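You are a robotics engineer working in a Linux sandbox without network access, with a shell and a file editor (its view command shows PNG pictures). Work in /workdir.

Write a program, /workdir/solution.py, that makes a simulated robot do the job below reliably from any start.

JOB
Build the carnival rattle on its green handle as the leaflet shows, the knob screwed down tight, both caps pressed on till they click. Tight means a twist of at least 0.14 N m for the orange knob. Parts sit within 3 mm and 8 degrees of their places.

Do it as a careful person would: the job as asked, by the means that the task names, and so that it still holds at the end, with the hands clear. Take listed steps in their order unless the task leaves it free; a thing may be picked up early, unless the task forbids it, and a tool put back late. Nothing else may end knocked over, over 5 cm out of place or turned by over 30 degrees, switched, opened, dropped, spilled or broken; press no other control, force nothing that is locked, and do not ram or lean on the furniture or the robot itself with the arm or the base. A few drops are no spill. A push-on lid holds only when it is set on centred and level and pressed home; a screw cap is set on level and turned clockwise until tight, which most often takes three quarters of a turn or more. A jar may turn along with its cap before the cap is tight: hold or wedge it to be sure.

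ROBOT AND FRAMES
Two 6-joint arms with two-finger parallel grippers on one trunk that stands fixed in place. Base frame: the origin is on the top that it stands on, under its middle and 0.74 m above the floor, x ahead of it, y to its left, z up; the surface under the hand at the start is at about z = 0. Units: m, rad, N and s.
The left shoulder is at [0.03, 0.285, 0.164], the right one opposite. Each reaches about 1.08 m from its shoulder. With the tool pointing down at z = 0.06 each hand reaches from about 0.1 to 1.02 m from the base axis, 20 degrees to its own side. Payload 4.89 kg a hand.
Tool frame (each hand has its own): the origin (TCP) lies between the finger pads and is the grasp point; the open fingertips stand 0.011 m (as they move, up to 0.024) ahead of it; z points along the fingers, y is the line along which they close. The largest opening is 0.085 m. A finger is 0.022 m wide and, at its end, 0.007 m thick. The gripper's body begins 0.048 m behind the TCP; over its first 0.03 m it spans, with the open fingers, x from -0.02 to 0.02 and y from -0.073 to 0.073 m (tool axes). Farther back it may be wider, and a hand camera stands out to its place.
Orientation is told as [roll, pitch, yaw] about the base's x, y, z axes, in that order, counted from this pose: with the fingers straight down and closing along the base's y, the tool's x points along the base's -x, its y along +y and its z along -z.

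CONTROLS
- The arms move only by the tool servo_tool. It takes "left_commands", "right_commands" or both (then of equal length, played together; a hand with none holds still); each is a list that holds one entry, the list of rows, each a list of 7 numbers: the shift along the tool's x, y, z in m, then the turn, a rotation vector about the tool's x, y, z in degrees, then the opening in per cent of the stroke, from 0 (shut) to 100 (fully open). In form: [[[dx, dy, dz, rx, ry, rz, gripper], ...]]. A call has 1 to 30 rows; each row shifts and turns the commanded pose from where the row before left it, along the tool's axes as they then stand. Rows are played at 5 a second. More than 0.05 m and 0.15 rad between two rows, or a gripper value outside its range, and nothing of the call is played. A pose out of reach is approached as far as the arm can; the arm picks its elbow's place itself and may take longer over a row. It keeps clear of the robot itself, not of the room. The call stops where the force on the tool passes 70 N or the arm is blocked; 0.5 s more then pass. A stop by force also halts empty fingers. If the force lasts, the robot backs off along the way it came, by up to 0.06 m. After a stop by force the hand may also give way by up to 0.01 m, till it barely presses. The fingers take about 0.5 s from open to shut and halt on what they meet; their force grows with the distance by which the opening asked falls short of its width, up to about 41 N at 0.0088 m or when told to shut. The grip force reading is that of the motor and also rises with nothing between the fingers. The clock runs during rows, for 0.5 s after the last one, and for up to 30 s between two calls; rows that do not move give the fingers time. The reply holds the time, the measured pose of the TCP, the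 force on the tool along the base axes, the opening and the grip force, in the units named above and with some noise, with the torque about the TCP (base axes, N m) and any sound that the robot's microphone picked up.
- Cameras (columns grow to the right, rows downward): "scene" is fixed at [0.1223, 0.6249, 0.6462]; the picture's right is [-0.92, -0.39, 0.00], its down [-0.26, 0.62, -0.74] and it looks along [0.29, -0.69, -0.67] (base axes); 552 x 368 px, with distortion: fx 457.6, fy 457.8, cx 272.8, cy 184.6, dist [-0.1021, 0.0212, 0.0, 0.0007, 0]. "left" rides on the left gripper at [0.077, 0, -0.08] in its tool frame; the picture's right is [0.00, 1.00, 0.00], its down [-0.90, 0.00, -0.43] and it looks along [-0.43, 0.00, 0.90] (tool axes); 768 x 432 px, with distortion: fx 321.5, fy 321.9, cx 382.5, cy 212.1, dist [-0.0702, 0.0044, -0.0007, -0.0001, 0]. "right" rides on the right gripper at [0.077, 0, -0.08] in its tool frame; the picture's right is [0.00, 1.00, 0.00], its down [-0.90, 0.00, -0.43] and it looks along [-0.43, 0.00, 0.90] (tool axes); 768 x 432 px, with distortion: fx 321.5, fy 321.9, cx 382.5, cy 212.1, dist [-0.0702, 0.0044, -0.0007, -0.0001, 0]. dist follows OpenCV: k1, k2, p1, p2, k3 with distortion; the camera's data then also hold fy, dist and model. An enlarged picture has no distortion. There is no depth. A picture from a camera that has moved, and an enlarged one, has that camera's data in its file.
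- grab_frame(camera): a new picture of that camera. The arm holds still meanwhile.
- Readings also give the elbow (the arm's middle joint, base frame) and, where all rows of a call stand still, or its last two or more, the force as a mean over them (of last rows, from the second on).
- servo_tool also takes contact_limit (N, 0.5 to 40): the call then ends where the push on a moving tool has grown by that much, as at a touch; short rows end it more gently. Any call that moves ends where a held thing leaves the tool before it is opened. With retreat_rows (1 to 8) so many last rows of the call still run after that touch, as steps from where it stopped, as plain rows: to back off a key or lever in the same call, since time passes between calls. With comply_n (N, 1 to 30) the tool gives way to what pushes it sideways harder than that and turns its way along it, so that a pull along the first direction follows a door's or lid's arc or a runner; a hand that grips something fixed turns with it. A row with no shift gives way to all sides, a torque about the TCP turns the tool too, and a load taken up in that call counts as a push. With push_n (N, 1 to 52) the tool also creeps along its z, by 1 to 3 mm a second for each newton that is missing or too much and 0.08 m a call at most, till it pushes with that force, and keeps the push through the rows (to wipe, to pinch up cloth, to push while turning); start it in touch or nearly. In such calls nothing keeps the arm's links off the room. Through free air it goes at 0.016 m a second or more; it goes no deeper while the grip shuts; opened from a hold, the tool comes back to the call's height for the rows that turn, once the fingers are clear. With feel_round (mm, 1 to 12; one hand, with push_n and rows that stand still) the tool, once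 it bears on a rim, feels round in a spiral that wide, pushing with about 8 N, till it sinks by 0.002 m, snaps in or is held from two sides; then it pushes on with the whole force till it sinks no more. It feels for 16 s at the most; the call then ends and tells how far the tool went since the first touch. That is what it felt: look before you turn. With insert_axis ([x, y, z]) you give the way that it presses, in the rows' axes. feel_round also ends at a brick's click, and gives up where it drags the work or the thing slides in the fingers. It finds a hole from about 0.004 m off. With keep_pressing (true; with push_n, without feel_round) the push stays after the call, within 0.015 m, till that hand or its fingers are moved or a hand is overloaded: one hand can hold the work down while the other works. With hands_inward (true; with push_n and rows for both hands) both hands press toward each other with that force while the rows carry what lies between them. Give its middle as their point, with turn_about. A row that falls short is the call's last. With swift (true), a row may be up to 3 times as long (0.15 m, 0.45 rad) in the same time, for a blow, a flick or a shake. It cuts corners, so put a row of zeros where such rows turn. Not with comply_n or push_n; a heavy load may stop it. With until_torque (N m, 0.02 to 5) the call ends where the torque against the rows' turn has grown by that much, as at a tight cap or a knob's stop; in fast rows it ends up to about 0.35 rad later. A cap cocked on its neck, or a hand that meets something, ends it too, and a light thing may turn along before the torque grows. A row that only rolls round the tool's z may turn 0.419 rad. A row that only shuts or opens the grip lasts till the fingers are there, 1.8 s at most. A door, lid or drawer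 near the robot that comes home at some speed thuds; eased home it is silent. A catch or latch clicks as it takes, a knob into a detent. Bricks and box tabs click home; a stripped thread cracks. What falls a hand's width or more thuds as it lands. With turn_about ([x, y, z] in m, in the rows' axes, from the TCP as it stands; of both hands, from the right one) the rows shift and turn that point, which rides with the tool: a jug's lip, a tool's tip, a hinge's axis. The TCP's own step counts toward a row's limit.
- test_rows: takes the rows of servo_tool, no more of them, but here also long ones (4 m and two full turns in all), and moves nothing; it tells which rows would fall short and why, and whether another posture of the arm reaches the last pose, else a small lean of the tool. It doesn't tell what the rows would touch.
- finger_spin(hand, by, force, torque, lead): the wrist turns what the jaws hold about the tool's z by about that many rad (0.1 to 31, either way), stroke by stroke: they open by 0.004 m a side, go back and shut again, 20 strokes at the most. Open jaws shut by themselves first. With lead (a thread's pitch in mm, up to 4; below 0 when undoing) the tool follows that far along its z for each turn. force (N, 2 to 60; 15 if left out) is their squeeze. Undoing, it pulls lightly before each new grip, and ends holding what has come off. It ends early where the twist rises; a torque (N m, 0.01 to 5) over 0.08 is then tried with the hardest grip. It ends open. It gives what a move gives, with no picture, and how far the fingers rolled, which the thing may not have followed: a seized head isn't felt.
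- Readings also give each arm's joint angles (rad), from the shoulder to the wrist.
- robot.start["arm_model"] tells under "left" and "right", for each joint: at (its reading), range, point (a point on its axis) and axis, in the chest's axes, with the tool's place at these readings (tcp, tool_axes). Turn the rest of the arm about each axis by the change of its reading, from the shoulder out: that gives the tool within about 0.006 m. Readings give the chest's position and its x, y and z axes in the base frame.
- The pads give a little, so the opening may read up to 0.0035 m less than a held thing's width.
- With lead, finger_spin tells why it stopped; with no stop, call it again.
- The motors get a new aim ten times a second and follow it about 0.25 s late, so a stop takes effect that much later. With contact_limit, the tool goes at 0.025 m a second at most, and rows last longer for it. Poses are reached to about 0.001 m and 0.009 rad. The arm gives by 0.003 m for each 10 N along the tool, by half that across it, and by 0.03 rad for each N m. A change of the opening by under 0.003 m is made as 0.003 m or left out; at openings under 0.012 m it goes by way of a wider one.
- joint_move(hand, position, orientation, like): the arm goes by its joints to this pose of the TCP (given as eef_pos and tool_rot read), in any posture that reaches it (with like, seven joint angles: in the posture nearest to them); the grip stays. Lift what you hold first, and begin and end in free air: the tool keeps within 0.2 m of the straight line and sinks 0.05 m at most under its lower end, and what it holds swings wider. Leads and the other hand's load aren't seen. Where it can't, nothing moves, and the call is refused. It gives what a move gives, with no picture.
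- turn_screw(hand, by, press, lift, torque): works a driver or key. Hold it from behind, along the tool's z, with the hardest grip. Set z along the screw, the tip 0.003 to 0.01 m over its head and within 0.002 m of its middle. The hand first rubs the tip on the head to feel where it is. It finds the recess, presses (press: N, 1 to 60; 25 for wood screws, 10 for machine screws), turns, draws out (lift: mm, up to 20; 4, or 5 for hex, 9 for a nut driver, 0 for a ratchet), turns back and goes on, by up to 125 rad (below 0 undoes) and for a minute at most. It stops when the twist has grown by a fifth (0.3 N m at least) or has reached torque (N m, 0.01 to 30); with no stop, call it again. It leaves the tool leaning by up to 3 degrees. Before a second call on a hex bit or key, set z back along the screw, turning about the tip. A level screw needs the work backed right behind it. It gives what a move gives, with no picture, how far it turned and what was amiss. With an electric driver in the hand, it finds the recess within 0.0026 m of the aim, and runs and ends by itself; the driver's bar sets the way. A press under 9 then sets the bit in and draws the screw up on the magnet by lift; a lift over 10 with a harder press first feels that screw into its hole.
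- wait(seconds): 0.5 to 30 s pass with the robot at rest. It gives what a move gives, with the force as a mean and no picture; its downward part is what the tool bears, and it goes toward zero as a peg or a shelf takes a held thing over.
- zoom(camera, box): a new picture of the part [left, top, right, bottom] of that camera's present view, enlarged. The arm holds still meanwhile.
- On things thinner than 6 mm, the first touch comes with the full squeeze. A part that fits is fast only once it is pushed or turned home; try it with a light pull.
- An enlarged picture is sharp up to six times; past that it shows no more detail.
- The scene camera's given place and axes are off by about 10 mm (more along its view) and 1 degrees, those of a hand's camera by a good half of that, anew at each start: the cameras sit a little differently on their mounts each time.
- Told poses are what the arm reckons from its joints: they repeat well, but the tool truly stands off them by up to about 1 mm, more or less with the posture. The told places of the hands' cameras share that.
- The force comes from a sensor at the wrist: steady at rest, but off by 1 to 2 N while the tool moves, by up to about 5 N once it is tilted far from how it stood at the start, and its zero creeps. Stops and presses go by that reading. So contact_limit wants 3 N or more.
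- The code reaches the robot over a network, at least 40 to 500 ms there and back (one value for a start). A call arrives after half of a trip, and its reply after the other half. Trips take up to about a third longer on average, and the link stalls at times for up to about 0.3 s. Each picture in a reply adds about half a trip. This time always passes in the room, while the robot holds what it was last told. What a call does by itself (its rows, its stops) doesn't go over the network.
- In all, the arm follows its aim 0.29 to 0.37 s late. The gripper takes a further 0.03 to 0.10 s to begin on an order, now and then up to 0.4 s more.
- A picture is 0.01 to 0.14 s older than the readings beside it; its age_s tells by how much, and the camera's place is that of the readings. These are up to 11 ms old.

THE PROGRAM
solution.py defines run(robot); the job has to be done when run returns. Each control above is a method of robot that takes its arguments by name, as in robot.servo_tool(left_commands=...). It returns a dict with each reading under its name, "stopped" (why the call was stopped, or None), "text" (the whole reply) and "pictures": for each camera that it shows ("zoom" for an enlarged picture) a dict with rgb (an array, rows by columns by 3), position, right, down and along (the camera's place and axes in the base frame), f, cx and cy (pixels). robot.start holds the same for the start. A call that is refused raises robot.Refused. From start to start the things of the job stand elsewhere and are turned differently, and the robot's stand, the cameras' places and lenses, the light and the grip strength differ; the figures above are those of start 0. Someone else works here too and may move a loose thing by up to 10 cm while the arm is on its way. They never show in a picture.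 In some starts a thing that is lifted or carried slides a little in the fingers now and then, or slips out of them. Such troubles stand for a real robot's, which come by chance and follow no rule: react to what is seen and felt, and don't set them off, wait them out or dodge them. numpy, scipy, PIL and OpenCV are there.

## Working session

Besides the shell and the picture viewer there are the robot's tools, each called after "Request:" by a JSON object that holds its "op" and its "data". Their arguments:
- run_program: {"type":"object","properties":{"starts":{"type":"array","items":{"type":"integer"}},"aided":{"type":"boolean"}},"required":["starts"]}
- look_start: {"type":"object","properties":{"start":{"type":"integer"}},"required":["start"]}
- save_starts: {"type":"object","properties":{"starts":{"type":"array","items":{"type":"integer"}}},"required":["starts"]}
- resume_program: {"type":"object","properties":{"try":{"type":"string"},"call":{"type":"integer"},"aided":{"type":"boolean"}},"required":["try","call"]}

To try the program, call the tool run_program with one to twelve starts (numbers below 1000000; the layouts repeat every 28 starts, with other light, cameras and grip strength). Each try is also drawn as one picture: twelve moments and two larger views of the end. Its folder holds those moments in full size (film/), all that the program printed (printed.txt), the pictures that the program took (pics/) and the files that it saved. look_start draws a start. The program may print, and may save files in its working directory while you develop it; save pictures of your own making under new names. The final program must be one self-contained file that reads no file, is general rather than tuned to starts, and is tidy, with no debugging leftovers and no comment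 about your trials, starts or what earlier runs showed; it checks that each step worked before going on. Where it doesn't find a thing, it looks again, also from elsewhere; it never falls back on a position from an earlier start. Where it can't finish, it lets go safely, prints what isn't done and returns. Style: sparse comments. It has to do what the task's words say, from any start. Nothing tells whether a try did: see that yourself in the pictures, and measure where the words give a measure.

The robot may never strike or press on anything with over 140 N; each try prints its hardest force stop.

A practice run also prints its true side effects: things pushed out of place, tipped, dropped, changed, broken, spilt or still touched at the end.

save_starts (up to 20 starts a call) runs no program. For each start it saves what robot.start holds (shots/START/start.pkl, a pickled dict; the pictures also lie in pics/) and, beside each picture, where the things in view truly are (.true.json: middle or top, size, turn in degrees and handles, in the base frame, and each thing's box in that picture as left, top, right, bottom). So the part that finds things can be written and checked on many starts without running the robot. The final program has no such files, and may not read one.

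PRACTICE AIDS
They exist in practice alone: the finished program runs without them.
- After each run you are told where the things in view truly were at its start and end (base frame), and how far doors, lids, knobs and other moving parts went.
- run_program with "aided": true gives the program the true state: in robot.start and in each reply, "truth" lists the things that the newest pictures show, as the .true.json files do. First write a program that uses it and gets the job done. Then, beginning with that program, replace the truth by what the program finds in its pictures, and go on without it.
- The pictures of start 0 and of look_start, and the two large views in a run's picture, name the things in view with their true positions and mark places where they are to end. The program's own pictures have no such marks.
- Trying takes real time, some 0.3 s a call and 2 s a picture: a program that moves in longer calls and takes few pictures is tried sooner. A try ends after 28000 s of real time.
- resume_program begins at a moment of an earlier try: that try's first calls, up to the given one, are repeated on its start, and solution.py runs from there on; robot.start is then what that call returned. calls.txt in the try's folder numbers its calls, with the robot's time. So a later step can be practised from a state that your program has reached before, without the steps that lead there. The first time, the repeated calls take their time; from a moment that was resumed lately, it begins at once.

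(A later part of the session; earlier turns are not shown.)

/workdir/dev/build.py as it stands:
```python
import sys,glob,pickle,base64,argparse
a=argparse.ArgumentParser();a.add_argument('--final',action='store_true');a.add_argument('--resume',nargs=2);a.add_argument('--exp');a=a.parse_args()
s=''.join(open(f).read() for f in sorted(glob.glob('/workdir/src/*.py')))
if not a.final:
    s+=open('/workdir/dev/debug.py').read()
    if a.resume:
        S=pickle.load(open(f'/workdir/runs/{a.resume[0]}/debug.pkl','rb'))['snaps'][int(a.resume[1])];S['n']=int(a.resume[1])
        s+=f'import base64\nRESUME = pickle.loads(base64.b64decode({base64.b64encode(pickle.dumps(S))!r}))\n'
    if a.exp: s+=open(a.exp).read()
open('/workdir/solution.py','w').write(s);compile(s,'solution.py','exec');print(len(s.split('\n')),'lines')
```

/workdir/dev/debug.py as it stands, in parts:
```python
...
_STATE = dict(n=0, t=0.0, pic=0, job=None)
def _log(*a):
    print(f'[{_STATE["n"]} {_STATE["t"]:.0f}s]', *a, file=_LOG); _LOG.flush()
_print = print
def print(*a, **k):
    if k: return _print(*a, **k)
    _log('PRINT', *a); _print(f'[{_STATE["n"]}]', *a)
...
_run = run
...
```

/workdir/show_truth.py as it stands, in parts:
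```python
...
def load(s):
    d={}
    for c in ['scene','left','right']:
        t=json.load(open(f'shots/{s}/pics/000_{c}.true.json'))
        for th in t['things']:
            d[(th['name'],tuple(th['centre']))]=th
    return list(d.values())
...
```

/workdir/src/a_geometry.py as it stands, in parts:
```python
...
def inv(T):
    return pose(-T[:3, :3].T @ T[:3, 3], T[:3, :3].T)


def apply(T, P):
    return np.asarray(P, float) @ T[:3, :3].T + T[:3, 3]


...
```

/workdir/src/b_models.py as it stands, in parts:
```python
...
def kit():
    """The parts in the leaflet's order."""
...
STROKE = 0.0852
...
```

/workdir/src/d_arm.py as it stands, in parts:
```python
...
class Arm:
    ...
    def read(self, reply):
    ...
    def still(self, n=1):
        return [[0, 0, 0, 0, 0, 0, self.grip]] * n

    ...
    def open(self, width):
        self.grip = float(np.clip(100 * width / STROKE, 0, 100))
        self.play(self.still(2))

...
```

```bash
cd /workdir && cat dev/l.sh; dev/l.sh 022_start15 115 145 260; echo ......; dev/l.sh 022_start17 138 160 260
```

```text
#!/bin/bash
# run lo hi
awk -v lo=$2 -v hi=$3 '{n=substr($1,2)+0; if(n>=lo && n<=hi) print}' /workdir/runs/$1/log.txt | sed -e 's/array//g; s/  */ /g; s/\[ /[/g; s/contact_limit/cl/; s/; the commanded pose is now the measured one//g' | cut -c1-${4:-190}
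[115 213s] fit 113 confirm:block/study:block 0.97 472 (([118.25, 1.63, 114.84]), ([0.07, -0.29, 0.42]))
[115 213s] fit 115 confirm:block/study:block 0.97 372 (([118.25, 1.63, 114.84]), ([0.07, -0.29, 0.42]))
[115 213s] study block (([118.25, 1.65, 114.84]), ([0.1, -0.3, 0.4]), 0)
[115 213s] > fit:tongue
[115 213s] >> plan:tongue
[116 219s] servo l 24 p [421.8 680.4 380. ] r [0.1 -0.1 -0.2] F [0.3 0.2 -0.3] M [-0.04 0.02 -0.03] w 0.0848 
[117 219s] plan right cost 0.58 heading/lean [(90, 0), (91, 0)] tilt 0 bite 16.0 open 10
[117 219s] >> grasp:tongue
[118 225s] servo r 18 p [369. -83. 194.7] r [-0.4 0.2 89.9] F [-0.2 -0.3 0.9] M [0.04 -0.03 0. ] w 0.0125 
[119 229s] servo r 17 {'cl': 8} p [368.5 -83. 115. ] r [0.1 0. 89.8] F [-0.8 0.3 0.7] M [-0.04 -0.11 0.01] w 0.0125 
[120 232s] servo r 10 {'cl': 6} p [368.6 -83. 70.9] r [0.1 0. 89.8] F [-0.4 0. 0.7] M [0. -0.05 0.01] w 0.0125 
[120 232s] >>> glance:tongue
[121 232s] fit 121 grasp:tongue/glance:tongue 0.9 301 (([54.57, 130.04, 26.01]), ([0. , 0.23, 0.09]))
[121 232s] glance tongue (([54.57, 130.04, 26.01]), ([0. , 0.2, 0.1]), 0)
[122 234s] servo r 4 p [368.5 -83.2 70.8] r [-0.3 -0.3 90.4] F [-0.4 0.3 0.8] M [-0.04 -0.03 0. ] w 0.0125 
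[123 235s] servo r 4 p [368.3 -82.8 71.3] r [-0.3 -0.3 90.3] F [-0.6 0.2 0.8] M [-0.03 -0.06 0.01] w 0.0125 
[124 238s] servo r 10 {'cl': 6} p [367.9 -82.3 45.4] r [0. -0.4 90. ] F [-0.5 -0.1 0.9] M [0.02 -0.04 0.01] w 0.0125 
[125 240s] servo r 2 p [367.9 -82.3 45.5] r [0. -0.4 90. ] F [-0.6 0.3 0.7] M [-0.05 -0.07 0.01] w 0.0029 
[126 242s] servo r 5 p [367.8 -82.5 65.2] r [0. -0.4 90. ] F [-0.9 0. 0.8] M [0. -0.1 -0.02] w 0.0029 
[127 243s] servo r 4 p [368.6 -82.8 115.1] r [-0.1 -0.5 90. ] F [0.1 -0.1 -0.2] M [0.01 0.02 0. ] w 0.0 stopped in row 4 (right hand): the held thing left the tool stopped in row 4 (right hand): the held thing left the tool
[127 243s] TROUBLE the tongue slipped out of the fingers
[127 243s] PRINT Trying again: the tongue slipped out of the fingers
[128 244s] servo r 2 p [368.7 -82.8 115.2] r [0. -0.4 90. ] F [-0.1 0.2 -0.3] M [-0.03 0. -0.01] w 0.0 
[129 245s] servo r 2 p [368.7 -82.8 115.2] r [0. -0.4 90. ] F [0.3 0.2 -0.2] M [-0.03 0.06 -0.01] w 0.0 
[130 247s] servo r 4 p [367.8 -82.9 208.9] r [0. -0.4 90. ] F [-0.7 0.1 0.2] M [0. -0.08 -0.02] w 0.0 
[130 247s] > fit:tongue
[130 247s] >> scan
[131 251s] servo r 14 p [320.9 -62.2 289.3] r [0.1 22.1 0.3] F [-0.3 0.2 0.3] M [-0.01 -0.02 0.02] w 0.0851 
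[132 251s] >>> glance:checked plate
[133 251s] fit 133 scan/glance:checked plate 0.99 649 (([242.07, 130.41, 21.91]), ([0.02, 0.17, 0.06]))
[133 251s] glance checked plate (([242.07, 130.41, 21.91]), ([0. , 0.2, 0.1]), 0)
[133 251s] >>> glance:tongue
[134 251s] fit 134 scan/glance:tongue 0.83 261 (([52.66, 128.48, 26.2 ]), ([0.05, -0.01, 0.01]))
[134 251s] glance tongue (([52.66, 128.48, 26.2 ]), ([0., -0., 0.]), 0)
[134 251s] >>> glance:knob
[135 251s] fit 135 scan/glance:knob 1.0 156 (([54.22, 55.26, 19.93]), ([0. , 0. , 99.71]))
[135 251s] glance knob (([54.22, 55.26, 19.93]), ([0. , 0. , 99.7]), 0)
[135 251s] >>> glance:washer
[136 251s] fit 136 scan/glance:washer 0.87 133 (([189.31, 60.37, 21.04]), ([0. , -0.02, -0. ]))
[136 251s] glance washer (([189.31, 60.37, 21.04]), ([0., -0., -0.]), 0)
[136 251s] >>> glance:first cap
[137 251s] fit 137 scan/glance:first cap 0.99 147 (([237.85, -20.42, 17.03]), ([-0.02, -0.02, 97.47]))
[137 251s] glance first cap (([237.85, -20.42, 17.03]), ([-0. , -0. , 97.5]), 0)
[137 251s] >>> glance:second cap
[138 251s] fit 138 scan/glance:second cap 0.98 119 (([112.1 , 96.24, 17.04]), ([0.01, -0.01, 97.47]))
[138 251s] glance second cap (([112.1 , 96.24, 17.04]), ([0. , -0. , 97.5]), 0)
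[138 251s] >> plan:tongue
[139 251s] plan right cost 0.58 heading/lean [(90, 0), (91, 0)] tilt 0 bite 16.0 open 10
[139 251s] >> grasp:tongue
[140 258s] servo r 13 p [366.3 -80.7 195.4] r [-0.1 0. 89.7] F [-0.6 0.3 1.3] M [-0.05 -0.06 0.01] w 0.0134 
[141 263s] servo r 17 {'cl': 8} p [366.3 -80.5 115.1] r [0. 0.1 90.2] F [-0.7 -0.5 0.9] M [0.08 -0.08 0.01] w 0.0134 
[142 265s] servo r 10 {'cl': 6} p [366.7 -80.7 71.7] r [-0.1 0.1 90.2] F [-0.6 0.3 1.2] M [-0.03 -0.07 0.02] w 0.0134 
[142 265s] >>> glance:tongue
[143 265s] fit 143 grasp:tongue/glance:tongue 0.68 301 (([53.26, 128.27, 26.28]), ([0.09, 0.07, 0.1 ]))
[143 265s] glance tongue (([53.26, 128.27, 26.28]), ([0.1, 0.1, 0.1]), 0)
[144 267s] servo r 4 p [366.3 -81.5 71.7] r [-0.2 -0.3 90.3] F [-0.8 0.1 1. ] M [-0.02 -0.09 0. ] w 0.0134 
[145 270s] servo r 10 {'cl': 6} p [366.6 -81.1 45.6] r [-0.1 -0.2 89.8] F [-0.8 -0.1 0.4] M [0.02 -0.1 0.01] w 0.0134 
......
[138 263s] fit 136 confirm:block/study:block 0.96 399 (([117.52, 1.29, 115.14]), ([0.26, -0.22, 0.61]))
[138 263s] fit 138 confirm:block/study:block 0.96 378 (([117.52, 1.29, 115.14]), ([0.26, -0.22, 0.61]))
[138 263s] study block (([117.53, 1.29, 115.14]), ([0.3, -0.2, 0.6]), 0)
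[138 263s] > fit:tongue
[138 263s] >> plan:tongue
[139 263s] plan left cost 0.54 heading/lean [(-90, 0), (-90, 0)] tilt 0 bite 16.0 open 10
[139 263s] >> grasp:tongue
[140 268s] servo l 13 p [417.9 -7.9 196.4] r [0.3 0. -90. ] F [-0.2 -0.5 0.1] M [0.04 0. 0.01] w 0.0125 
[141 272s] servo l 18 {'cl': 8} p [418. -8.2 115.8] r [0.3 0. -90. ] F [-0.5 0. 0.3] M [0. -0.05 0.02] w 0.0125 
[142 275s] servo l 10 {'cl': 6} p [418.2 -7.4 71.8] r [0.2 0. -90. ] F [-0.1 -0.5 0.2] M [0.07 0. 0.01] w 0.0125 
[142 275s] >>> glance:tongue
[143 275s] fit 143 grasp:tongue/glance:tongue 0.9 252 (([54.71, 130.22, 26.29]), ([0.07, -0.05, -0.08]))
[143 275s] glance tongue (([54.71, 130.22, 26.29]), ([0.1, -0. , -0.1]), 0)
[144 279s] servo l 10 {'cl': 6} p [418.4 -8.1 45.5] r [0.2 0.1 -90.5] F [-0.2 0. 0.2] M [0. 0. 0.02] w 0.0125 
[145 280s] servo l 2 p [418.1 -8.1 45.5] r [0.1 0.1 -90.4] F [-1.8 0.2 1.1] M [-0.01 0.03 0.07] w 0.0032 
[146 282s] servo l 5 p [418. -7.5 65.8] r [0.2 0.1 -90.5] F [-0.1 -0.6 0.1] M [0.06 -0.02 0. ] w 0.0029 
[147 283s] servo l 4 p [417.9 -7.7 116. ] r [0.3 0. -90.5] F [0.1 -0.1 0.1] M [0.01 0.02 0.01] w 0.0 stopped in row 4 (left hand): the held thing left the tool stopped in row 4 (left hand): the held thing left the tool
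[147 283s] TROUBLE the tongue slipped out of the fingers
[147 283s] PRINT Trying again: the tongue slipped out of the fingers
[148 285s] servo l 2 p [417.9 -7.7 115.9] r [0.2 0.1 -90.5] F [-0.1 -0.4 0.2] M [0.05 -0.01 0.01] w 0.0 
[149 286s] servo l 2 p [417.9 -7.7 115.9] r [0.2 0.1 -90.5] F [0. -0.3 0. ] M [0.05 0. 0.01] w 0.0 
[150 287s] servo l 4 p [417.5 -8.6 209.4] r [0.2 0.1 -90.5] F [-0.4 -0.1 0.1] M [0.03 -0.05 -0.01] w 0.0 
[150 287s] > fit:tongue
[150 287s] >> scan
[151 291s] servo l 13 p [389.6 -18. 300.6] r [-0.3 21.8 -0.1] F [0.4 -0.1 0.1] M [0.04 0.04 0.04] w 0.0853 
[152 291s] >>> glance:checked plate
[153 291s] fit 153 scan/glance:checked plate 0.92 800 (([242.29, 130.28, 22.23]), ([0.07, 0.03, 0.06]))
[153 291s] glance checked plate (([242.29, 130.28, 22.23]), ([0.1, 0. , 0.1]), 0)
[153 291s] >>> glance:tongue
[154 291s] fit 154 scan/glance:tongue 0.97 259 (([54.52, 130.23, 26.43]), ([0.19, 0.01, 0.24]))
[154 291s] glance tongue (([54.52, 130.23, 26.43]), ([0.2, 0. , 0.2]), 0)
[154 291s] >>> glance:knob
[155 291s] fit 155 scan/glance:knob 0.96 180 (([263.5 , -19.74, 19.92]), ([-0.1 , 0.02, 101.06]))
[155 291s] glance knob (([263.5 , -19.74, 19.92]), ([-0.1, 0. , 101.1]), 0)
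[155 291s] >>> glance:washer
[156 291s] fit 156 scan/glance:washer 0.92 134 (([189.48, 60.27, 21.1 ]), ([-0. , -0.04, 0. ]))
[156 291s] glance washer (([189.48, 60.27, 21.1 ]), ([-0., -0., 0.]), 0)
[156 291s] >>> glance:first cap
[157 291s] fit 157 scan/glance:first cap 0.89 117 (([89.36, 81.23, 17.03]), ([-0.01, -0.03, 97.67]))
[157 291s] glance first cap (([89.36, 81.23, 17.03]), ([-0. , -0. , 90.2]), 0)
[157 291s] >>> glance:second cap
[158 291s] fit 158 scan/glance:second cap 0.9 118 (([18.09, 106.49, 17.04]), ([0.01, -0.01, 97.67]))
[158 291s] glance second cap (([18.09, 106.49, 17.04]), ([0. , -0. , 90.2]), 0)
[158 291s] >> plan:tongue
[159 291s] plan left cost 0.54 heading/lean [(-90, 0), (-90, 0)] tilt 0 bite 16.0 open 10
[159 291s] >> grasp:tongue
[160 298s] servo l 13 p [417.7 -8.2 196.6] r [0.1 0.2 -90.1] F [-0.2 0.1 -0.2] M [-0.03 -0.02 0.02] w 0.0128 
```

```bash
cd /workdir && dev/l.sh 022_start3 34 50 230; echo ......; dev/l.sh 022_start22 232 285 230 | grep -v "fit [0-9]* scan"
```

```text
[34 57s] fit 34 scan/glance:knob 0.99 156 (([89.48, -8.62, 19.8 ]), ([-0.09, 0.08, 110.35]))
[34 57s] glance knob (([89.48, -8.62, 19.8 ]), ([-0.1, 0.1, 110.3]), 0)
[34 57s] >>> glance:washer
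[35 57s] fit 35 scan/glance:washer 0.95 135 (([190.32, 60.6 , 21.07]), ([0. , -0.03, -0. ]))
[35 57s] glance washer (([190.32, 60.6 , 21.07]), ([0., -0., -0.]), 0)
[35 57s] >>> glance:first cap
[36 57s] fit 36 scan/glance:first cap 0.97 147 (([-59.4 , -28.73, 17.07]), ([0.03, 0.02, 89.7 ]))
[36 57s] glance first cap (([-59.4 , -28.73, 17.07]), ([0. , 0. , 89.7]), 0)
[36 57s] >>> glance:second cap
[37 57s] fit 37 scan/glance:second cap 0.97 118 (([12.26, 91.23, 17.05]), ([0.01, -0.01, 89.7 ]))
[37 57s] glance second cap (([12.26, 91.23, 17.05]), ([0. , -0. , 89.7]), 0)
[37 57s] > clear_site:block
[37 57s] > clear_site:washer
[37 57s] > clear_site:knob
[37 57s] >> set_aside:knob
[37 57s] >>> plan:knob
[38 69s] servo l 20 p [418.8 680.7 380.1] r [-0.1 0.1 0.2] F [0.4 -0.4 0. ] M [0.04 0.02 0. ] w 0.0851 
[39 69s] plan right cost 2.05 heading/lean [(96, 6), (45, 6)] tilt 0 bite 10.5 open 10
[39 69s] >>> grasp:knob
[40 77s] servo r 18 p [278.7 -86.4 196.7] r [0.1 6. 95.6] F [0.6 -0.3 0.1] M [0.05 0.07 -0.02] w 0.0371 
[41 82s] servo r 19 {'cl': 8} p [278.5 -86.6 107. ] r [0.2 5.9 95.5] F [0.4 0.1 0.4] M [-0.01 0.05 -0.01] w 0.0371 
[42 84s] servo r 10 {'cl': 6} p [279.1 -91.9 62.9] r [0.2 5.9 95.5] F [0.5 0.1 0.5] M [-0.02 0.07 -0.01] w 0.0371 
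[43 86s] servo r 4 p [278.9 -91.7 63. ] r [0.2 5.9 96. ] F [0.4 0.2 0.4] M [-0.02 0.06 -0.03] w 0.0371 
[44 89s] servo r 10 {'cl': 6} p [278.7 -93.8 36.8] r [-0.1 6.4 95.4] F [0.3 0.1 0.5] M [0. 0.05 0. ] w 0.0371 
[45 91s] servo r 2 p [278.7 -93.8 36.7] r [-0.1 6.4 95.5] F [0.4 0.3 0.2] M [-0.05 0.06 0. ] w 0.0 
[46 92s] servo r 2 p [279.1 -94.5 36.7] r [0. 6.4 95.5] F [0.4 0.2 0.3] M [-0.03 0.07 -0.01] w 0.0368 
[46 92s] TROUBLE the fingers did not get the knob
[46 92s] PRINT Trying again: the fingers did not get the knob
[47 94s] servo r 5 p [278.9 -92.2 56.9] r [-0.1 6.4 95.4] F [0.1 -0.1 -0.1] M [0.01 0.01 -0.02] w 0.0368 
[48 96s] servo r 4 p [278.2 -86.9 107. ] r [-0.1 6.4 95.5] F [0.5 0. -0.1] M [-0.01 0.05 -0.03] w 0.0368 
[49 97s] servo r 4 p [278.4 -87. 209.2] r [-0.1 6.4 95.4] F [0.3 0.2 -0.2] M [-0.04 0.04 -0.03] w 0.0368 
[49 97s] > clear_site:knob
[49 97s] >> scan
[50 101s] servo r 15 p [371.3 -52.5 317.2] r [0. 22. 0.3] F [0.1 -0.4 -0.2] M [0.03 -0.03 -0.06] w 0.0851 
......
[232 546s] servo r 19 p [311.7 -163. 198.3] r [-0.1 -13.7 124.8] F [-0.7 -0.3 -2.5] M [0.1 -0.02 -0.01] w 0.0372 
[233 551s] servo r 20 {'cl': 8} p [312.1 -163.6 105.9] r [0. -13.7 124.7] F [-1. -1.4 -1.7] M [0.21 -0.1 -0.04] w 0.0372 
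[234 554s] servo r 10 {'cl': 6} p [306.4 -155.3 64.1] r [0.2 -14.2 124.7] F [-1. -0.9 -1.8] M [0.14 -0.1 -0.03] w 0.0372 
[234 554s] >>> glance:knob
[235 554s] fit 235 grasp:knob/glance:knob 0.82 169 (([130.03, 60.71, 19.55]), ([-0.03, -0.1 , 109.29]))
[235 554s] glance knob (([130.03, 60.71, 19.55]), ([-0. , -0.1, 109.3]), 0)
[236 557s] servo r 4 p [305.4 -155.1 63.9] r [0. -13.8 124.3] F [-0.8 -0.5 -1.8] M [0.09 -0.07 -0.01] w 0.0372 
[237 559s] servo r 4 p [304.9 -153.6 63.7] r [0. -13.7 124.8] F [-0.7 -0.8 -1.8] M [0.15 -0.06 -0.03] w 0.0372 
[238 561s] servo r 4 p [305.3 -155.1 64.2] r [0.1 -14.1 124.3] F [-1.1 -0.9 -1.9] M [0.17 -0.1 -0.04] w 0.0372 
[239 564s] servo r 10 {'cl': 6} p [301.4 -149.3 39.3] r [0.1 -14.1 124.3] F [-2. -1.2 -2.3] M [0.2 -0.22 -0.06] w 0.0372 
[240 566s] servo r 2 p [301.4 -149.4 39.4] r [0.1 -14.1 124.3] F [-2.2 -1.5 -2.1] M [0.23 -0.23 -0.07] w 0.0276 
[241 568s] servo r 6 p [304.2 -153.3 58.2] r [0.1 -14.1 124.3] F [-0.8 0. -2.6] M [0.04 -0.06 0. ] w 0.0276 
[242 570s] servo r 4 p [311.6 -163.3 106.6] r [0.2 -14.1 124.3] F [-1.6 -0.5 -2. ] M [0.1 -0.18 -0.06] w 0.0276 
[243 572s] servo r 4 p [311.4 -163.7 213.1] r [0.1 -14.1 124.3] F [-0.4 -0.3 -2.7] M [0.09 -0.01 -0.02] w 0.0276 
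[243 572s] >> set_on:knob
[243 572s] >>> sight_guide:knob
[244 576s] servo r 11 p [233.7 -17.8 212.5] r [0.2 -14.6 44.8] F [-0.9 -1.6 -1.6] M [0.24 -0.17 0.03] w 0.0276 
[245 576s] fit 245 set_on:knob/sight_guide:knob 0.94 124 (([0.18, 0.03, 0.16]), ([0.01, -0.07, -0.15]))
[245 576s] >>> measure_hold
[246 576s] fit 246 set_on:knob/measure_hold 0.99 162 (([-2.3 , 0.16, 192.09]), ([0.64, 0.84, -0.33]))
[246 576s] held [-1.3 0.23 20.57] axis [-13.44 0.02]
[247 579s] servo r 3 p [233.3 -20. 182.4] r [0. -13.6 44.9] F [0. -1.4 -0.1] M [0.2 0.04 0.06] w 0.0276 
[248 581s] servo r 4 p [233.5 -20. 182.3] r [0.1 -13.6 45.4] F [0.2 -1.4 -1.8] M [0.23 0.01 0.05] w 0.0276 
[249 584s] servo r 9 {'cl': 8} p [233.8 -19.7 175. ] r [0. -13.8 45.4] F [-0.2 -1.1 0. ] M [0.18 -0.02 0.04] w 0.0276 stopped in row 8 (right hand): the force on the tool changed by as much as was asked; the commanded pose now lie
[249 584s] TROUBLE the knob did not go on
[249 584s] PRINT Trying again: the knob did not go on
[250 585s] servo r 3 p [233.9 -19.6 182.2] r [-0.1 -13.4 45.4] F [-1.1 -0.3 -1.5] M [0.07 -0.16 -0.01] w 0.0276 
[251 587s] servo r 2 p [234. -19.6 182.3] r [-0.1 -13.4 45.4] F [-1. -0.6 -1.8] M [0.12 -0.15 0. ] w 0.0276 
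[252 588s] servo r 2 p [233.3 -20.3 214. ] r [-0.1 -13.4 45.4] F [-1.5 -0.9 -2.1] M [0.17 -0.21 -0.01] w 0.0276 
[252 588s] > fit:knob
[252 588s] >> plan:knob
[253 588s] plan right cost 0.05 heading/lean [(45, 14)] tilt 0 bite 1000.0 open -28
[253 588s] >> set_on:knob
[253 588s] >>> sight_guide:knob
[254 591s] servo r 2 p [233.9 -19.6 213.8] r [0. -13.9 44.9] F [-0.6 -1.3 -1.9] M [0.23 -0.1 0.03] w 0.0276 
[255 591s] fit 255 set_on:knob/sight_guide:knob 0.92 124 (([-0.27, 0.06, 0.1 ]), ([0.02, -0.03, -0.17]))
[255 591s] >>> measure_hold
[256 591s] fit 256 set_on:knob/measure_hold 0.98 160 (([-0.39, 0.32, 194.85]), ([-0.99, -0.9 , -0.87]))
[256 591s] held [-1.8 0.22 19.1 ] axis [-15.08 -0.07]
[257 594s] servo r 3 p [233.4 -20.1 180.5] r [-0.3 -15.1 45.6] F [-0.4 -1.4 -0.4] M [0.19 -0.04 0.04] w 0.0276 
[258 596s] servo r 4 p [232.7 -19.9 181.1] r [0.1 -15.4 45.5] F [0.5 -1.2 -1.8] M [0.2 0.05 0.07] w 0.0276 
[259 598s] servo r 4 p [232.9 -19.7 180.9] r [0.1 -15.4 45.8] F [-0.7 -1.4 -2.3] M [0.26 -0.13 0.04] w 0.0276 
[260 600s] servo r 4 p [233.9 -20.3 180.8] r [0. -14.9 45.8] F [-0.2 -1. -2.3] M [0.19 -0.06 0.05] w 0.0276 
[261 602s] servo r 4 p [233.5 -20.1 180.6] r [0.1 -15.3 45.6] F [0.3 -0.5 -1.6] M [0.11 0.03 0.04] w 0.0276 
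[262 605s] servo r 9 {'cl': 8} p [233.7 -19.9 166.9] r [0.2 -15.4 45.6] F [-0.1 -0.7 1.5] M [0.24 -0.03 0.06] w 0.0276 
[263 606s] servo r 2 {'cl': 8} p [233.8 -19.8 166.9] r [0.1 -15.4 45.6] F [-0.4 -0.6 3.9] M [0.16 -0.05 0.04] w 0.0276 
[263 606s] >>> release
[264 608s] servo r 2 p [233.8 -19.8 166.9] r [0.1 -15.4 45.6] F [-0.2 -0.6 -1.3] M [0.11 -0.04 0.03] w 0.0356 
[265 611s] servo r 6 p [229.3 -23.3 183.9] r [0.1 -15.3 45.7] F [-0.2 -1.2 -1.1] M [0.18 -0.03 0.03] w 0.0356 
[266 613s] servo r 4 p [220.7 -33.2 232.6] r [0.1 -15.3 45.6] F [0. -0.9 -1.3] M [0.14 0.01 0.03] w 0.0356 
[266 613s] >> confirm:knob
[266 613s] >>> study:knob
[267 616s] servo r 9 p [277.7 112.7 215.3] r [-0.1 21.8 -0.1] F [-1.3 -0.4 -2.2] M [0.02 -0.09 -0.03] w 0.0852 
[269 619s] servo r 6 p [327. -57.3 216.2] r [0.1 21.8 -0.1] F [-0.7 1.2 -2.5] M [-0.19 0.04 0.04] w 0.0852 
[270 619s] fit 268 confirm:knob/study:knob 0.86 171 (([-0.61, -0.06, 149.01]), ([-0.32, 0.62, -1.04]))
[270 619s] fit 270 confirm:knob/study:knob 0.86 180 (([-0.61, -0.06, 149.01]), ([-0.32, 0.62, -1.04]))
[270 619s] study knob (([-0.67, 0.15, 149.01]), ([-0.3, 0.6, -1.2]), 1)
[270 619s] >> tighten:knob
[270 619s] >>> grasp:knob
[271 622s] servo r 8 p [238.1 -14.2 237.5] r [-0.1 0. 44. ] F [-0.3 -0.3 -0.8] M [0.04 -0.03 0.01] w 0.0368 
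[272 626s] servo r 10 {'cl': 6} p [238.3 -14.2 193.3] r [0. 0. 43.9] F [-1. -0.4 -1.8] M [0.04 -0.13 0.02] w 0.0368 
[272 626s] >>>> glance:knob
[273 626s] fit 273 grasp:knob/glance:knob 0.99 180 (([-0.47, -0.12, 148.91]), ([0.02, 0.07, -0.9 ]))
[273 626s] glance knob (([-0.47, -0.12, 148.91]), ([0. , 0.1, -0.9]), 0)
[274 628s] servo r 4 p [237.8 -15. 193.6] r [0. 0. 44.5] F [0.7 -0.6 -0.9] M [0.08 0.12 0.01] w 0.0368 
[275 631s] servo r 10 {'cl': 6} p [237.9 -14.8 167.6] r [0. 0. 44.1] F [-1.3 -0.2 -0.4] M [0. -0.17 0. ] w 0.0368 
[276 633s] servo r 2 p [237.9 -14.8 167.8] r [0. 0. 44.] F [-0.9 0.2 0.2] M [-0.04 -0.11 0.02] w 0.0276 
[277 636s] servo r 6 {'push_n': 6} p [238.2 -14.4 167.7] r [0. 0. 44.1] F [-1.2 0. 7.4] M [-0.14 -0.04 0. ] w 0.0276 
[278 700s] finge r 0 {'hand': 'right', 'by': 31, 'force': 15, 'torque': 0.25, 'lead': 1.0} p [238. -14.6 164.5] r [0.6 -0.2 -105.3] F [0.4 0.6 -1.3] M [-0.07 0.07 0.01] w 0.0416 fingers rolled: 18.326 | strokes: 7
[279 722s] finge r 0 {'hand': 'right', 'by': 31, 'force': 15, 'torque': 0.25, 'lead': 1.0} p [237.9 -14.7 164.3] r [-0.4 0. 39.5] F [0.5 -0.1 -1.5] M [0.01 0.08 -0.02] w 0.0416 the twist at the wrist rose to the torque asked for f
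[280 724s] servo r 5 p [238. -15.1 184.6] r [-0.4 -0.1 39.5] F [0.1 -0.6 -1.9] M [0.08 0.03 0. ] w 0.0416 
[281 726s] servo r 4 p [238. -14.6 237.1] r [-0.4 0. 39.5] F [-0.6 0.3 -1.2] M [-0.05 -0.08 -0.01] w 0.0416 
[281 726s] > fit:first cap
[281 726s] >> plan:first cap
[282 730s] servo r 19 p [421.3 -679. 380.2] r [0. -0.1 0.2] F [-0.4 0.3 -0.7] M [-0.04 -0.07 0. ] w 0.0416 
[283 730s] plan left cost 0.44 heading/lean [(-45, 0), (-15, 0)] tilt 0 bite 7.0 open 10
[283 730s] >> grasp:first cap
[284 737s] servo l 18 p [229.4 93.1 196.1] r [-0.1 -0.2 -45. ] F [-0.7 0.8 -0.2] M [-0.11 -0.08 -0.01] w 0.0232 
[285 742s] servo l 19 {'cl': 8} p [230.2 92.6 107.8] r [-0.1 -0.3 -44.9] F [-0.2 0.2 0.4] M [-0.05 -0.01 0. ] w 0.0232 
```

```bash
cd /workdir && grep -l "left the tool" runs/*/log.txt runs/*/printed.txt 2>/dev/null; for f in $(grep -l "left the tool" runs/*/log.txt); do echo $f; grep -B6 "left the tool" $f | sed -e 's/array//g; s/  */ /g' | cut -c1-150; done; grep -h "finge " runs/022_*/log.txt | sed -e 's/  */ /g' | sed -e "s/{.*}//" | cut -c1-420 | awk '{ $3="";$4="";$5=""; print }' | sed -e 's/r \[.*w 0/w 0/' | cut -c1-300
```

```text
runs/018_start3/log.txt
runs/022_start15/log.txt
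runs/022_start17/log.txt
runs/018_start3/printed.txt
runs/018_start3/log.txt
[128 252s] servo l 10 {'contact_limit': 6} p [347.7 183. 40.4] r [ 0.1 -0.2 -161.7] F [0.1 0.6 0.7] M [-0.11 -0.01 0.01] w 0.0467 
[129 254s] servo l 2 p [347.6 183. 40.4] r [ 0. -0.2 -161.7] F [0. 0.6 1. ] M [-0.11 0.01 0.02] w 0.0358 
[130 256s] servo l 6 p [347.4 183.1 60.1] r [ 0.1 -0.2 -161.7] F [-0.1 0. -0.6] M [-0.02 -0.01 -0.02] w 0.0358 
[131 257s] servo l 4 p [347.4 183.1 110.6] r [ -0.1 0.2 -161.7] F [ 0. -0.3 -0.5] M [ 0.02 -0.01 -0.03] w 0.0358 
[131 257s] >> line_up:block
[131 257s] >>> sight_guide:block:blue plate
[132 260s] servo l 27 p [337.2 68.6 214.3] r [ 0.2 0.2 -103.4] F [0.1 0.2 0.3] M [-0.07 0.03 -0.02] w 0.0 stopped in row 12 (left hand): the held thin
[132 260s] TROUBLE the left arm did not arrive: stopped in row 12 (left hand): the held thing left the tool; the commanded pose is now the measured on
[132 260s] PRINT Trying again: the left arm did not arrive: stopped in row 12 (left hand): the held thing left the tool; the commanded pose is now the
runs/022_start15/log.txt
[121 232s] glance tongue (([ 54.57, 130.04, 26.01]), ([0. , 0.2, 0.1]), 0)
[122 234s] servo r 4 p [368.5 -83.2 70.8] r [-0.3 -0.3 90.4] F [-0.4 0.3 0.8] M [-0.04 -0.03 0. ] w 0.0125 
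[123 235s] servo r 4 p [368.3 -82.8 71.3] r [-0.3 -0.3 90.3] F [-0.6 0.2 0.8] M [-0.03 -0.06 0.01] w 0.0125 
[124 238s] servo r 10 {'contact_limit': 6} p [367.9 -82.3 45.4] r [ 0. -0.4 90. ] F [-0.5 -0.1 0.9] M [ 0.02 -0.04 0.01] w 0.0125 
[125 240s] servo r 2 p [367.9 -82.3 45.5] r [ 0. -0.4 90. ] F [-0.6 0.3 0.7] M [-0.05 -0.07 0.01] w 0.0029 
[126 242s] servo r 5 p [367.8 -82.5 65.2] r [ 0. -0.4 90. ] F [-0.9 0. 0.8] M [ 0. -0.1 -0.02] w 0.0029 
[127 243s] servo r 4 p [368.6 -82.8 115.1] r [-0.1 -0.5 90. ] F [ 0.1 -0.1 -0.2] M [0.01 0.02 0. ] w 0.0 stopped in row 4 (right hand): the held thing
runs/022_start17/log.txt
[142 275s] >>> glance:tongue
[143 275s] fit 143 grasp:tongue/glance:tongue 0.9 252 (([ 54.71, 130.22, 26.29]), ([ 0.07, -0.05, -0.08]))
[143 275s] glance tongue (([ 54.71, 130.22, 26.29]), ([ 0.1, -0. , -0.1]), 0)
[144 279s] servo l 10 {'contact_limit': 6} p [418.4 -8.1 45.5] r [ 0.2 0.1 -90.5] F [-0.2 0. 0.2] M [0. 0. 0.02] w 0.0125 
[145 280s] servo l 2 p [418.1 -8.1 45.5] r [ 0.1 0.1 -90.4] F [-1.8 0.2 1.1] M [-0.01 0.03 0.07] w 0.0032 
[146 282s] servo l 5 p [418. -7.5 65.8] r [ 0.2 0.1 -90.5] F [-0.1 -0.6 0.1] M [ 0.06 -0.02 0. ] w 0.0029 
[147 283s] servo l 4 p [417.9 -7.7 116. ] r [ 0.3 0. -90.5] F [ 0.1 -0.1 0.1] M [0.01 0.02 0.01] w 0.0 stopped in row 4 (left hand): the held thing le
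[248 512s]    p [237.2 -14.5 163.4] w 0.0416 fingers rolled: 18.326 | strokes: 7
[249 534s]    p [237.2 -14.3 163.4] w 0.0419 the twist at the wrist rose to the torque asked for fingers rolled: 0.401 | strokes: 2 | stopped: the twist at the wrist rose to the torque asked for
[278 658s]    p [288.2 35. 163.9] w 0.0421 fingers rolled: 18.326 | strokes: 7
[279 680s]    p [288.2 35.1 163.9] w 0.0421 the twist at the wrist rose to the torque asked for fingers rolled: 0.314 | strokes: 2 | stopped: the twist at the wrist rose to the torque asked for
[275 572s]    p [288. 34.9 164.6] w 0.042 fingers rolled: 18.326 | strokes: 7
[276 596s]    p [288.2 34.9 164.3] w 0.0429 the twist at the wrist rose to the torque asked for fingers rolled: 0.716 | strokes: 2 | stopped: the twist at the wrist rose to the torque asked for
[264 572s]    p [238. -15. 163.8] w 0.042 fingers rolled: 18.151 | strokes: 7
[265 595s]    p [238. -14.9 163.1] w 0.042 the twist at the wrist rose to the torque asked for fingers rolled: 0.908 | strokes: 2 | stopped: the twist at the wrist rose to the torque asked for
[254 580s]    p [238.3 -14.7 164.1] w 0.0415 fingers rolled: 18.326 | strokes: 7
[255 602s]    p [238.5 -14.7 163.9] w 0.0415 the twist at the wrist rose to the torque asked for fingers rolled: 0.314 | strokes: 2 | stopped: the twist at the wrist rose to the torque asked for
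[252 530s]    p [187.2 -14.4 163.4] w 0.0416 fingers rolled: 18.151 | strokes: 7
[253 552s]    p [188.2 -14.7 163.3] w 0.0416 the twist at the wrist rose to the torque asked for fingers rolled: 0.593 | strokes: 2 | stopped: the twist at the wrist rose to the torque asked for
[292 712s]    p [288.1 34.8 163.9] w 0.042 fingers rolled: 18.326 | strokes: 7
[293 736s]    p [288.1 35.1 163.8] w 0.0428 the twist at the wrist rose to the torque asked for fingers rolled: 0.89 | strokes: 2 | stopped: the twist at the wrist rose to the torque asked for
[278 700s]    p [238. -14.6 164.5] w 0.0416 fingers rolled: 18.326 | strokes: 7
[279 722s]    p [237.9 -14.7 164.3] w 0.0416 the twist at the wrist rose to the torque asked for fingers rolled: 0.314 | strokes: 2 | stopped: the twist at the wrist rose to the torque asked for
[275 603s]    p [288.1 -14.3 162.5] w 0.0416 fingers rolled: 18.326 | strokes: 7
[276 624s]    p [288.1 -14.4 162.2] w 0.0416 the twist at the wrist rose to the torque asked for fingers rolled: 0.314 | strokes: 2 | stopped: the twist at the wrist rose to the torque asked for
[227 544s]    p [187.8 -15.1 163.5] w 0.0421 fingers rolled: 17.977 | strokes: 7
[228 578s]    p [187.5 -14.6 162.5] w 0.0416 the twist at the wrist rose to the torque asked for fingers rolled: 3.281 | strokes: 4 | stopped: the twist at the wrist rose to the torque asked for
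```

```bash
cd /workdir && cat > dev/e_drop.py <<'EOF'

# ---- practice of drop recovery
_DROPS = {}
_play = Arm.play
def _drop_play(self, rows, **options):
    part = self.part
    if part and part.name in _DROPS and not options:
        k = _DROPS[part.name]
        if k < len(rows) - 1:
            del _DROPS[part.name]
            rows = [list(r) for r in rows[:k + 2]][-30:] if k + 2 <= 30 else None
            if rows:
                for r in rows[k:]: r[6] = min(100, 100 * (self.width + 0.004) / STROKE)
                self.read(self.robot.servo_tool(**{self.name + '_commands': [rows]}))
            else:
                self.read(self.robot.servo_tool(**{self.name + '_commands': [[[0] * 6 + [100 * (self.width + 0.004) / STROKE]] * 2]}))
            _log('DROP', part.name, self.T[:3, 3] * 1e3)
            _print('dropped', part.name, 'at call', _STATE['n'], 'z', round(self.T[2, 3] * 1e3))
            return _play(self, self.still(3))
        _DROPS[part.name] -= len(rows)
    return _play(self, rows, **options)
Arm.play = _drop_play
_KEYS = dict(zip('blue cog block tongue checked washer knob first second'.split(), 'blue cog block tongue checked washer knob cap cap'.split()))
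def experiment(robot):
    rng = np.random.default_rng(int(robot.start['pictures']['scene']['rgb'].sum()) + DROP_SEED)
    for p in kit():
        if rng.random() < DROP_RATE.get(p.name, DROP_RATE[None]): _DROPS[p.name] = int(rng.integers(6, 30))
    inner = robot._r
    class Tap:
        start, Refused = inner.start, inner.Refused
        def __getattr__(s, name):
            def call(**k):
                r = getattr(inner, name)(**k)
                J = _STATE['job']
                if name == 'grab_frame' and J.rig is not None and 'truth' in r:
                    for p in J.parts:
                        if p.fell is not None and p.T is None:
                            for t in r['truth']:
                                if _KEYS[p.name.split()[0]] in t['name'] and 'middle' in t:
                                    _log('TRUTH', t['name'], apply(inv(J.rig), t['middle']) * 1e3, {a: b for a, b in t.items() if a not in ('name', 'middle')})
                return r
            return call
    robot._r = Tap()
    _run(robot)
DROP_SEED = 0
DROP_RATE = {None: 0.4}
EOF
python3 - <<'EOF'
import json,glob
f=sorted(glob.glob('/workdir/shots/*/pics/*.true.json'))[0]
d=json.load(open(f)); print(type(d)); print(json.dumps(d)[:900])
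EOF
python3 dev/build.py --exp dev/e_drop.py
```

```text
<class 'dict'>
{"time_s": 0.0, "things": [{"name": "blue side plate", "centre": [0.368, 0.122, 0.04], "size": [0.16, 0.038, 0.042], "yaw": -90.0, "tilt": 0, "foot_top_z": [0.019, 0.061], "box": [237, -40, 399, -20]}, {"name": "yellow cog", "centre": [0.288, -0.091, 0.023], "size": [0.036, 0.036, 0.024], "yaw": -177.0, "tilt": 0, "foot_top_z": [0.011, 0.035]}, {"name": "purple slotted block", "centre": [0.269, 0.228, 0.023], "size": [0.036, 0.038, 0.024], "yaw": -84.0, "tilt": 0, "foot_top_z": [0.011, 0.035]}, {"name": "thin wooden tongue", "centre": [0.368, -0.07, 0.026], "size": [0.113, 0.003, 0.022], "yaw": -90.0, "tilt": 0, "foot_top_z": [0.015, 0.038]}, {"name": "red checked side plate", "centre": [0.368, -0.258, 0.022], "size": [0.16, 0.038, 0.006], "yaw": -90.0, "tilt": 0, "foot_top_z": [0.019, 0.025], "box": [-11, -19, 50, 6]}, {"name": "white washer", "centre": [0.298, -0.205, 0.021], "size": [
1660 lines
```

```bash
cd /workdir && python3 - <<'EOF'
import re
s=open('dev/e_drop.py').read()
old=s[s.index("                            for t in r['truth']:"):s.index("                return r\n            return call")]
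new='''                            for t in (r['truth']['things'] if isinstance(r['truth'], dict) and 'things' in r['truth'] else r['truth']):
                                try:
                                    if _KEYS[p.name.split()[0]] in t['name']:
                                        _log('TRUTH', t['name'], apply(inv(J.rig), t.get('centre', t.get('middle'))) * 1e3, {a: b for a, b in t.items() if a in ('yaw', 'tilt', 'foot_top_z')})
                                except Exception as e: _log('TRUTH?', repr(t)[:200])
'''
s=s.replace(old,new)
open('dev/e_drop.py','w').write(s)
EOF
python3 dev/build.py --exp dev/e_drop.py
```

```text
1662 lines
```

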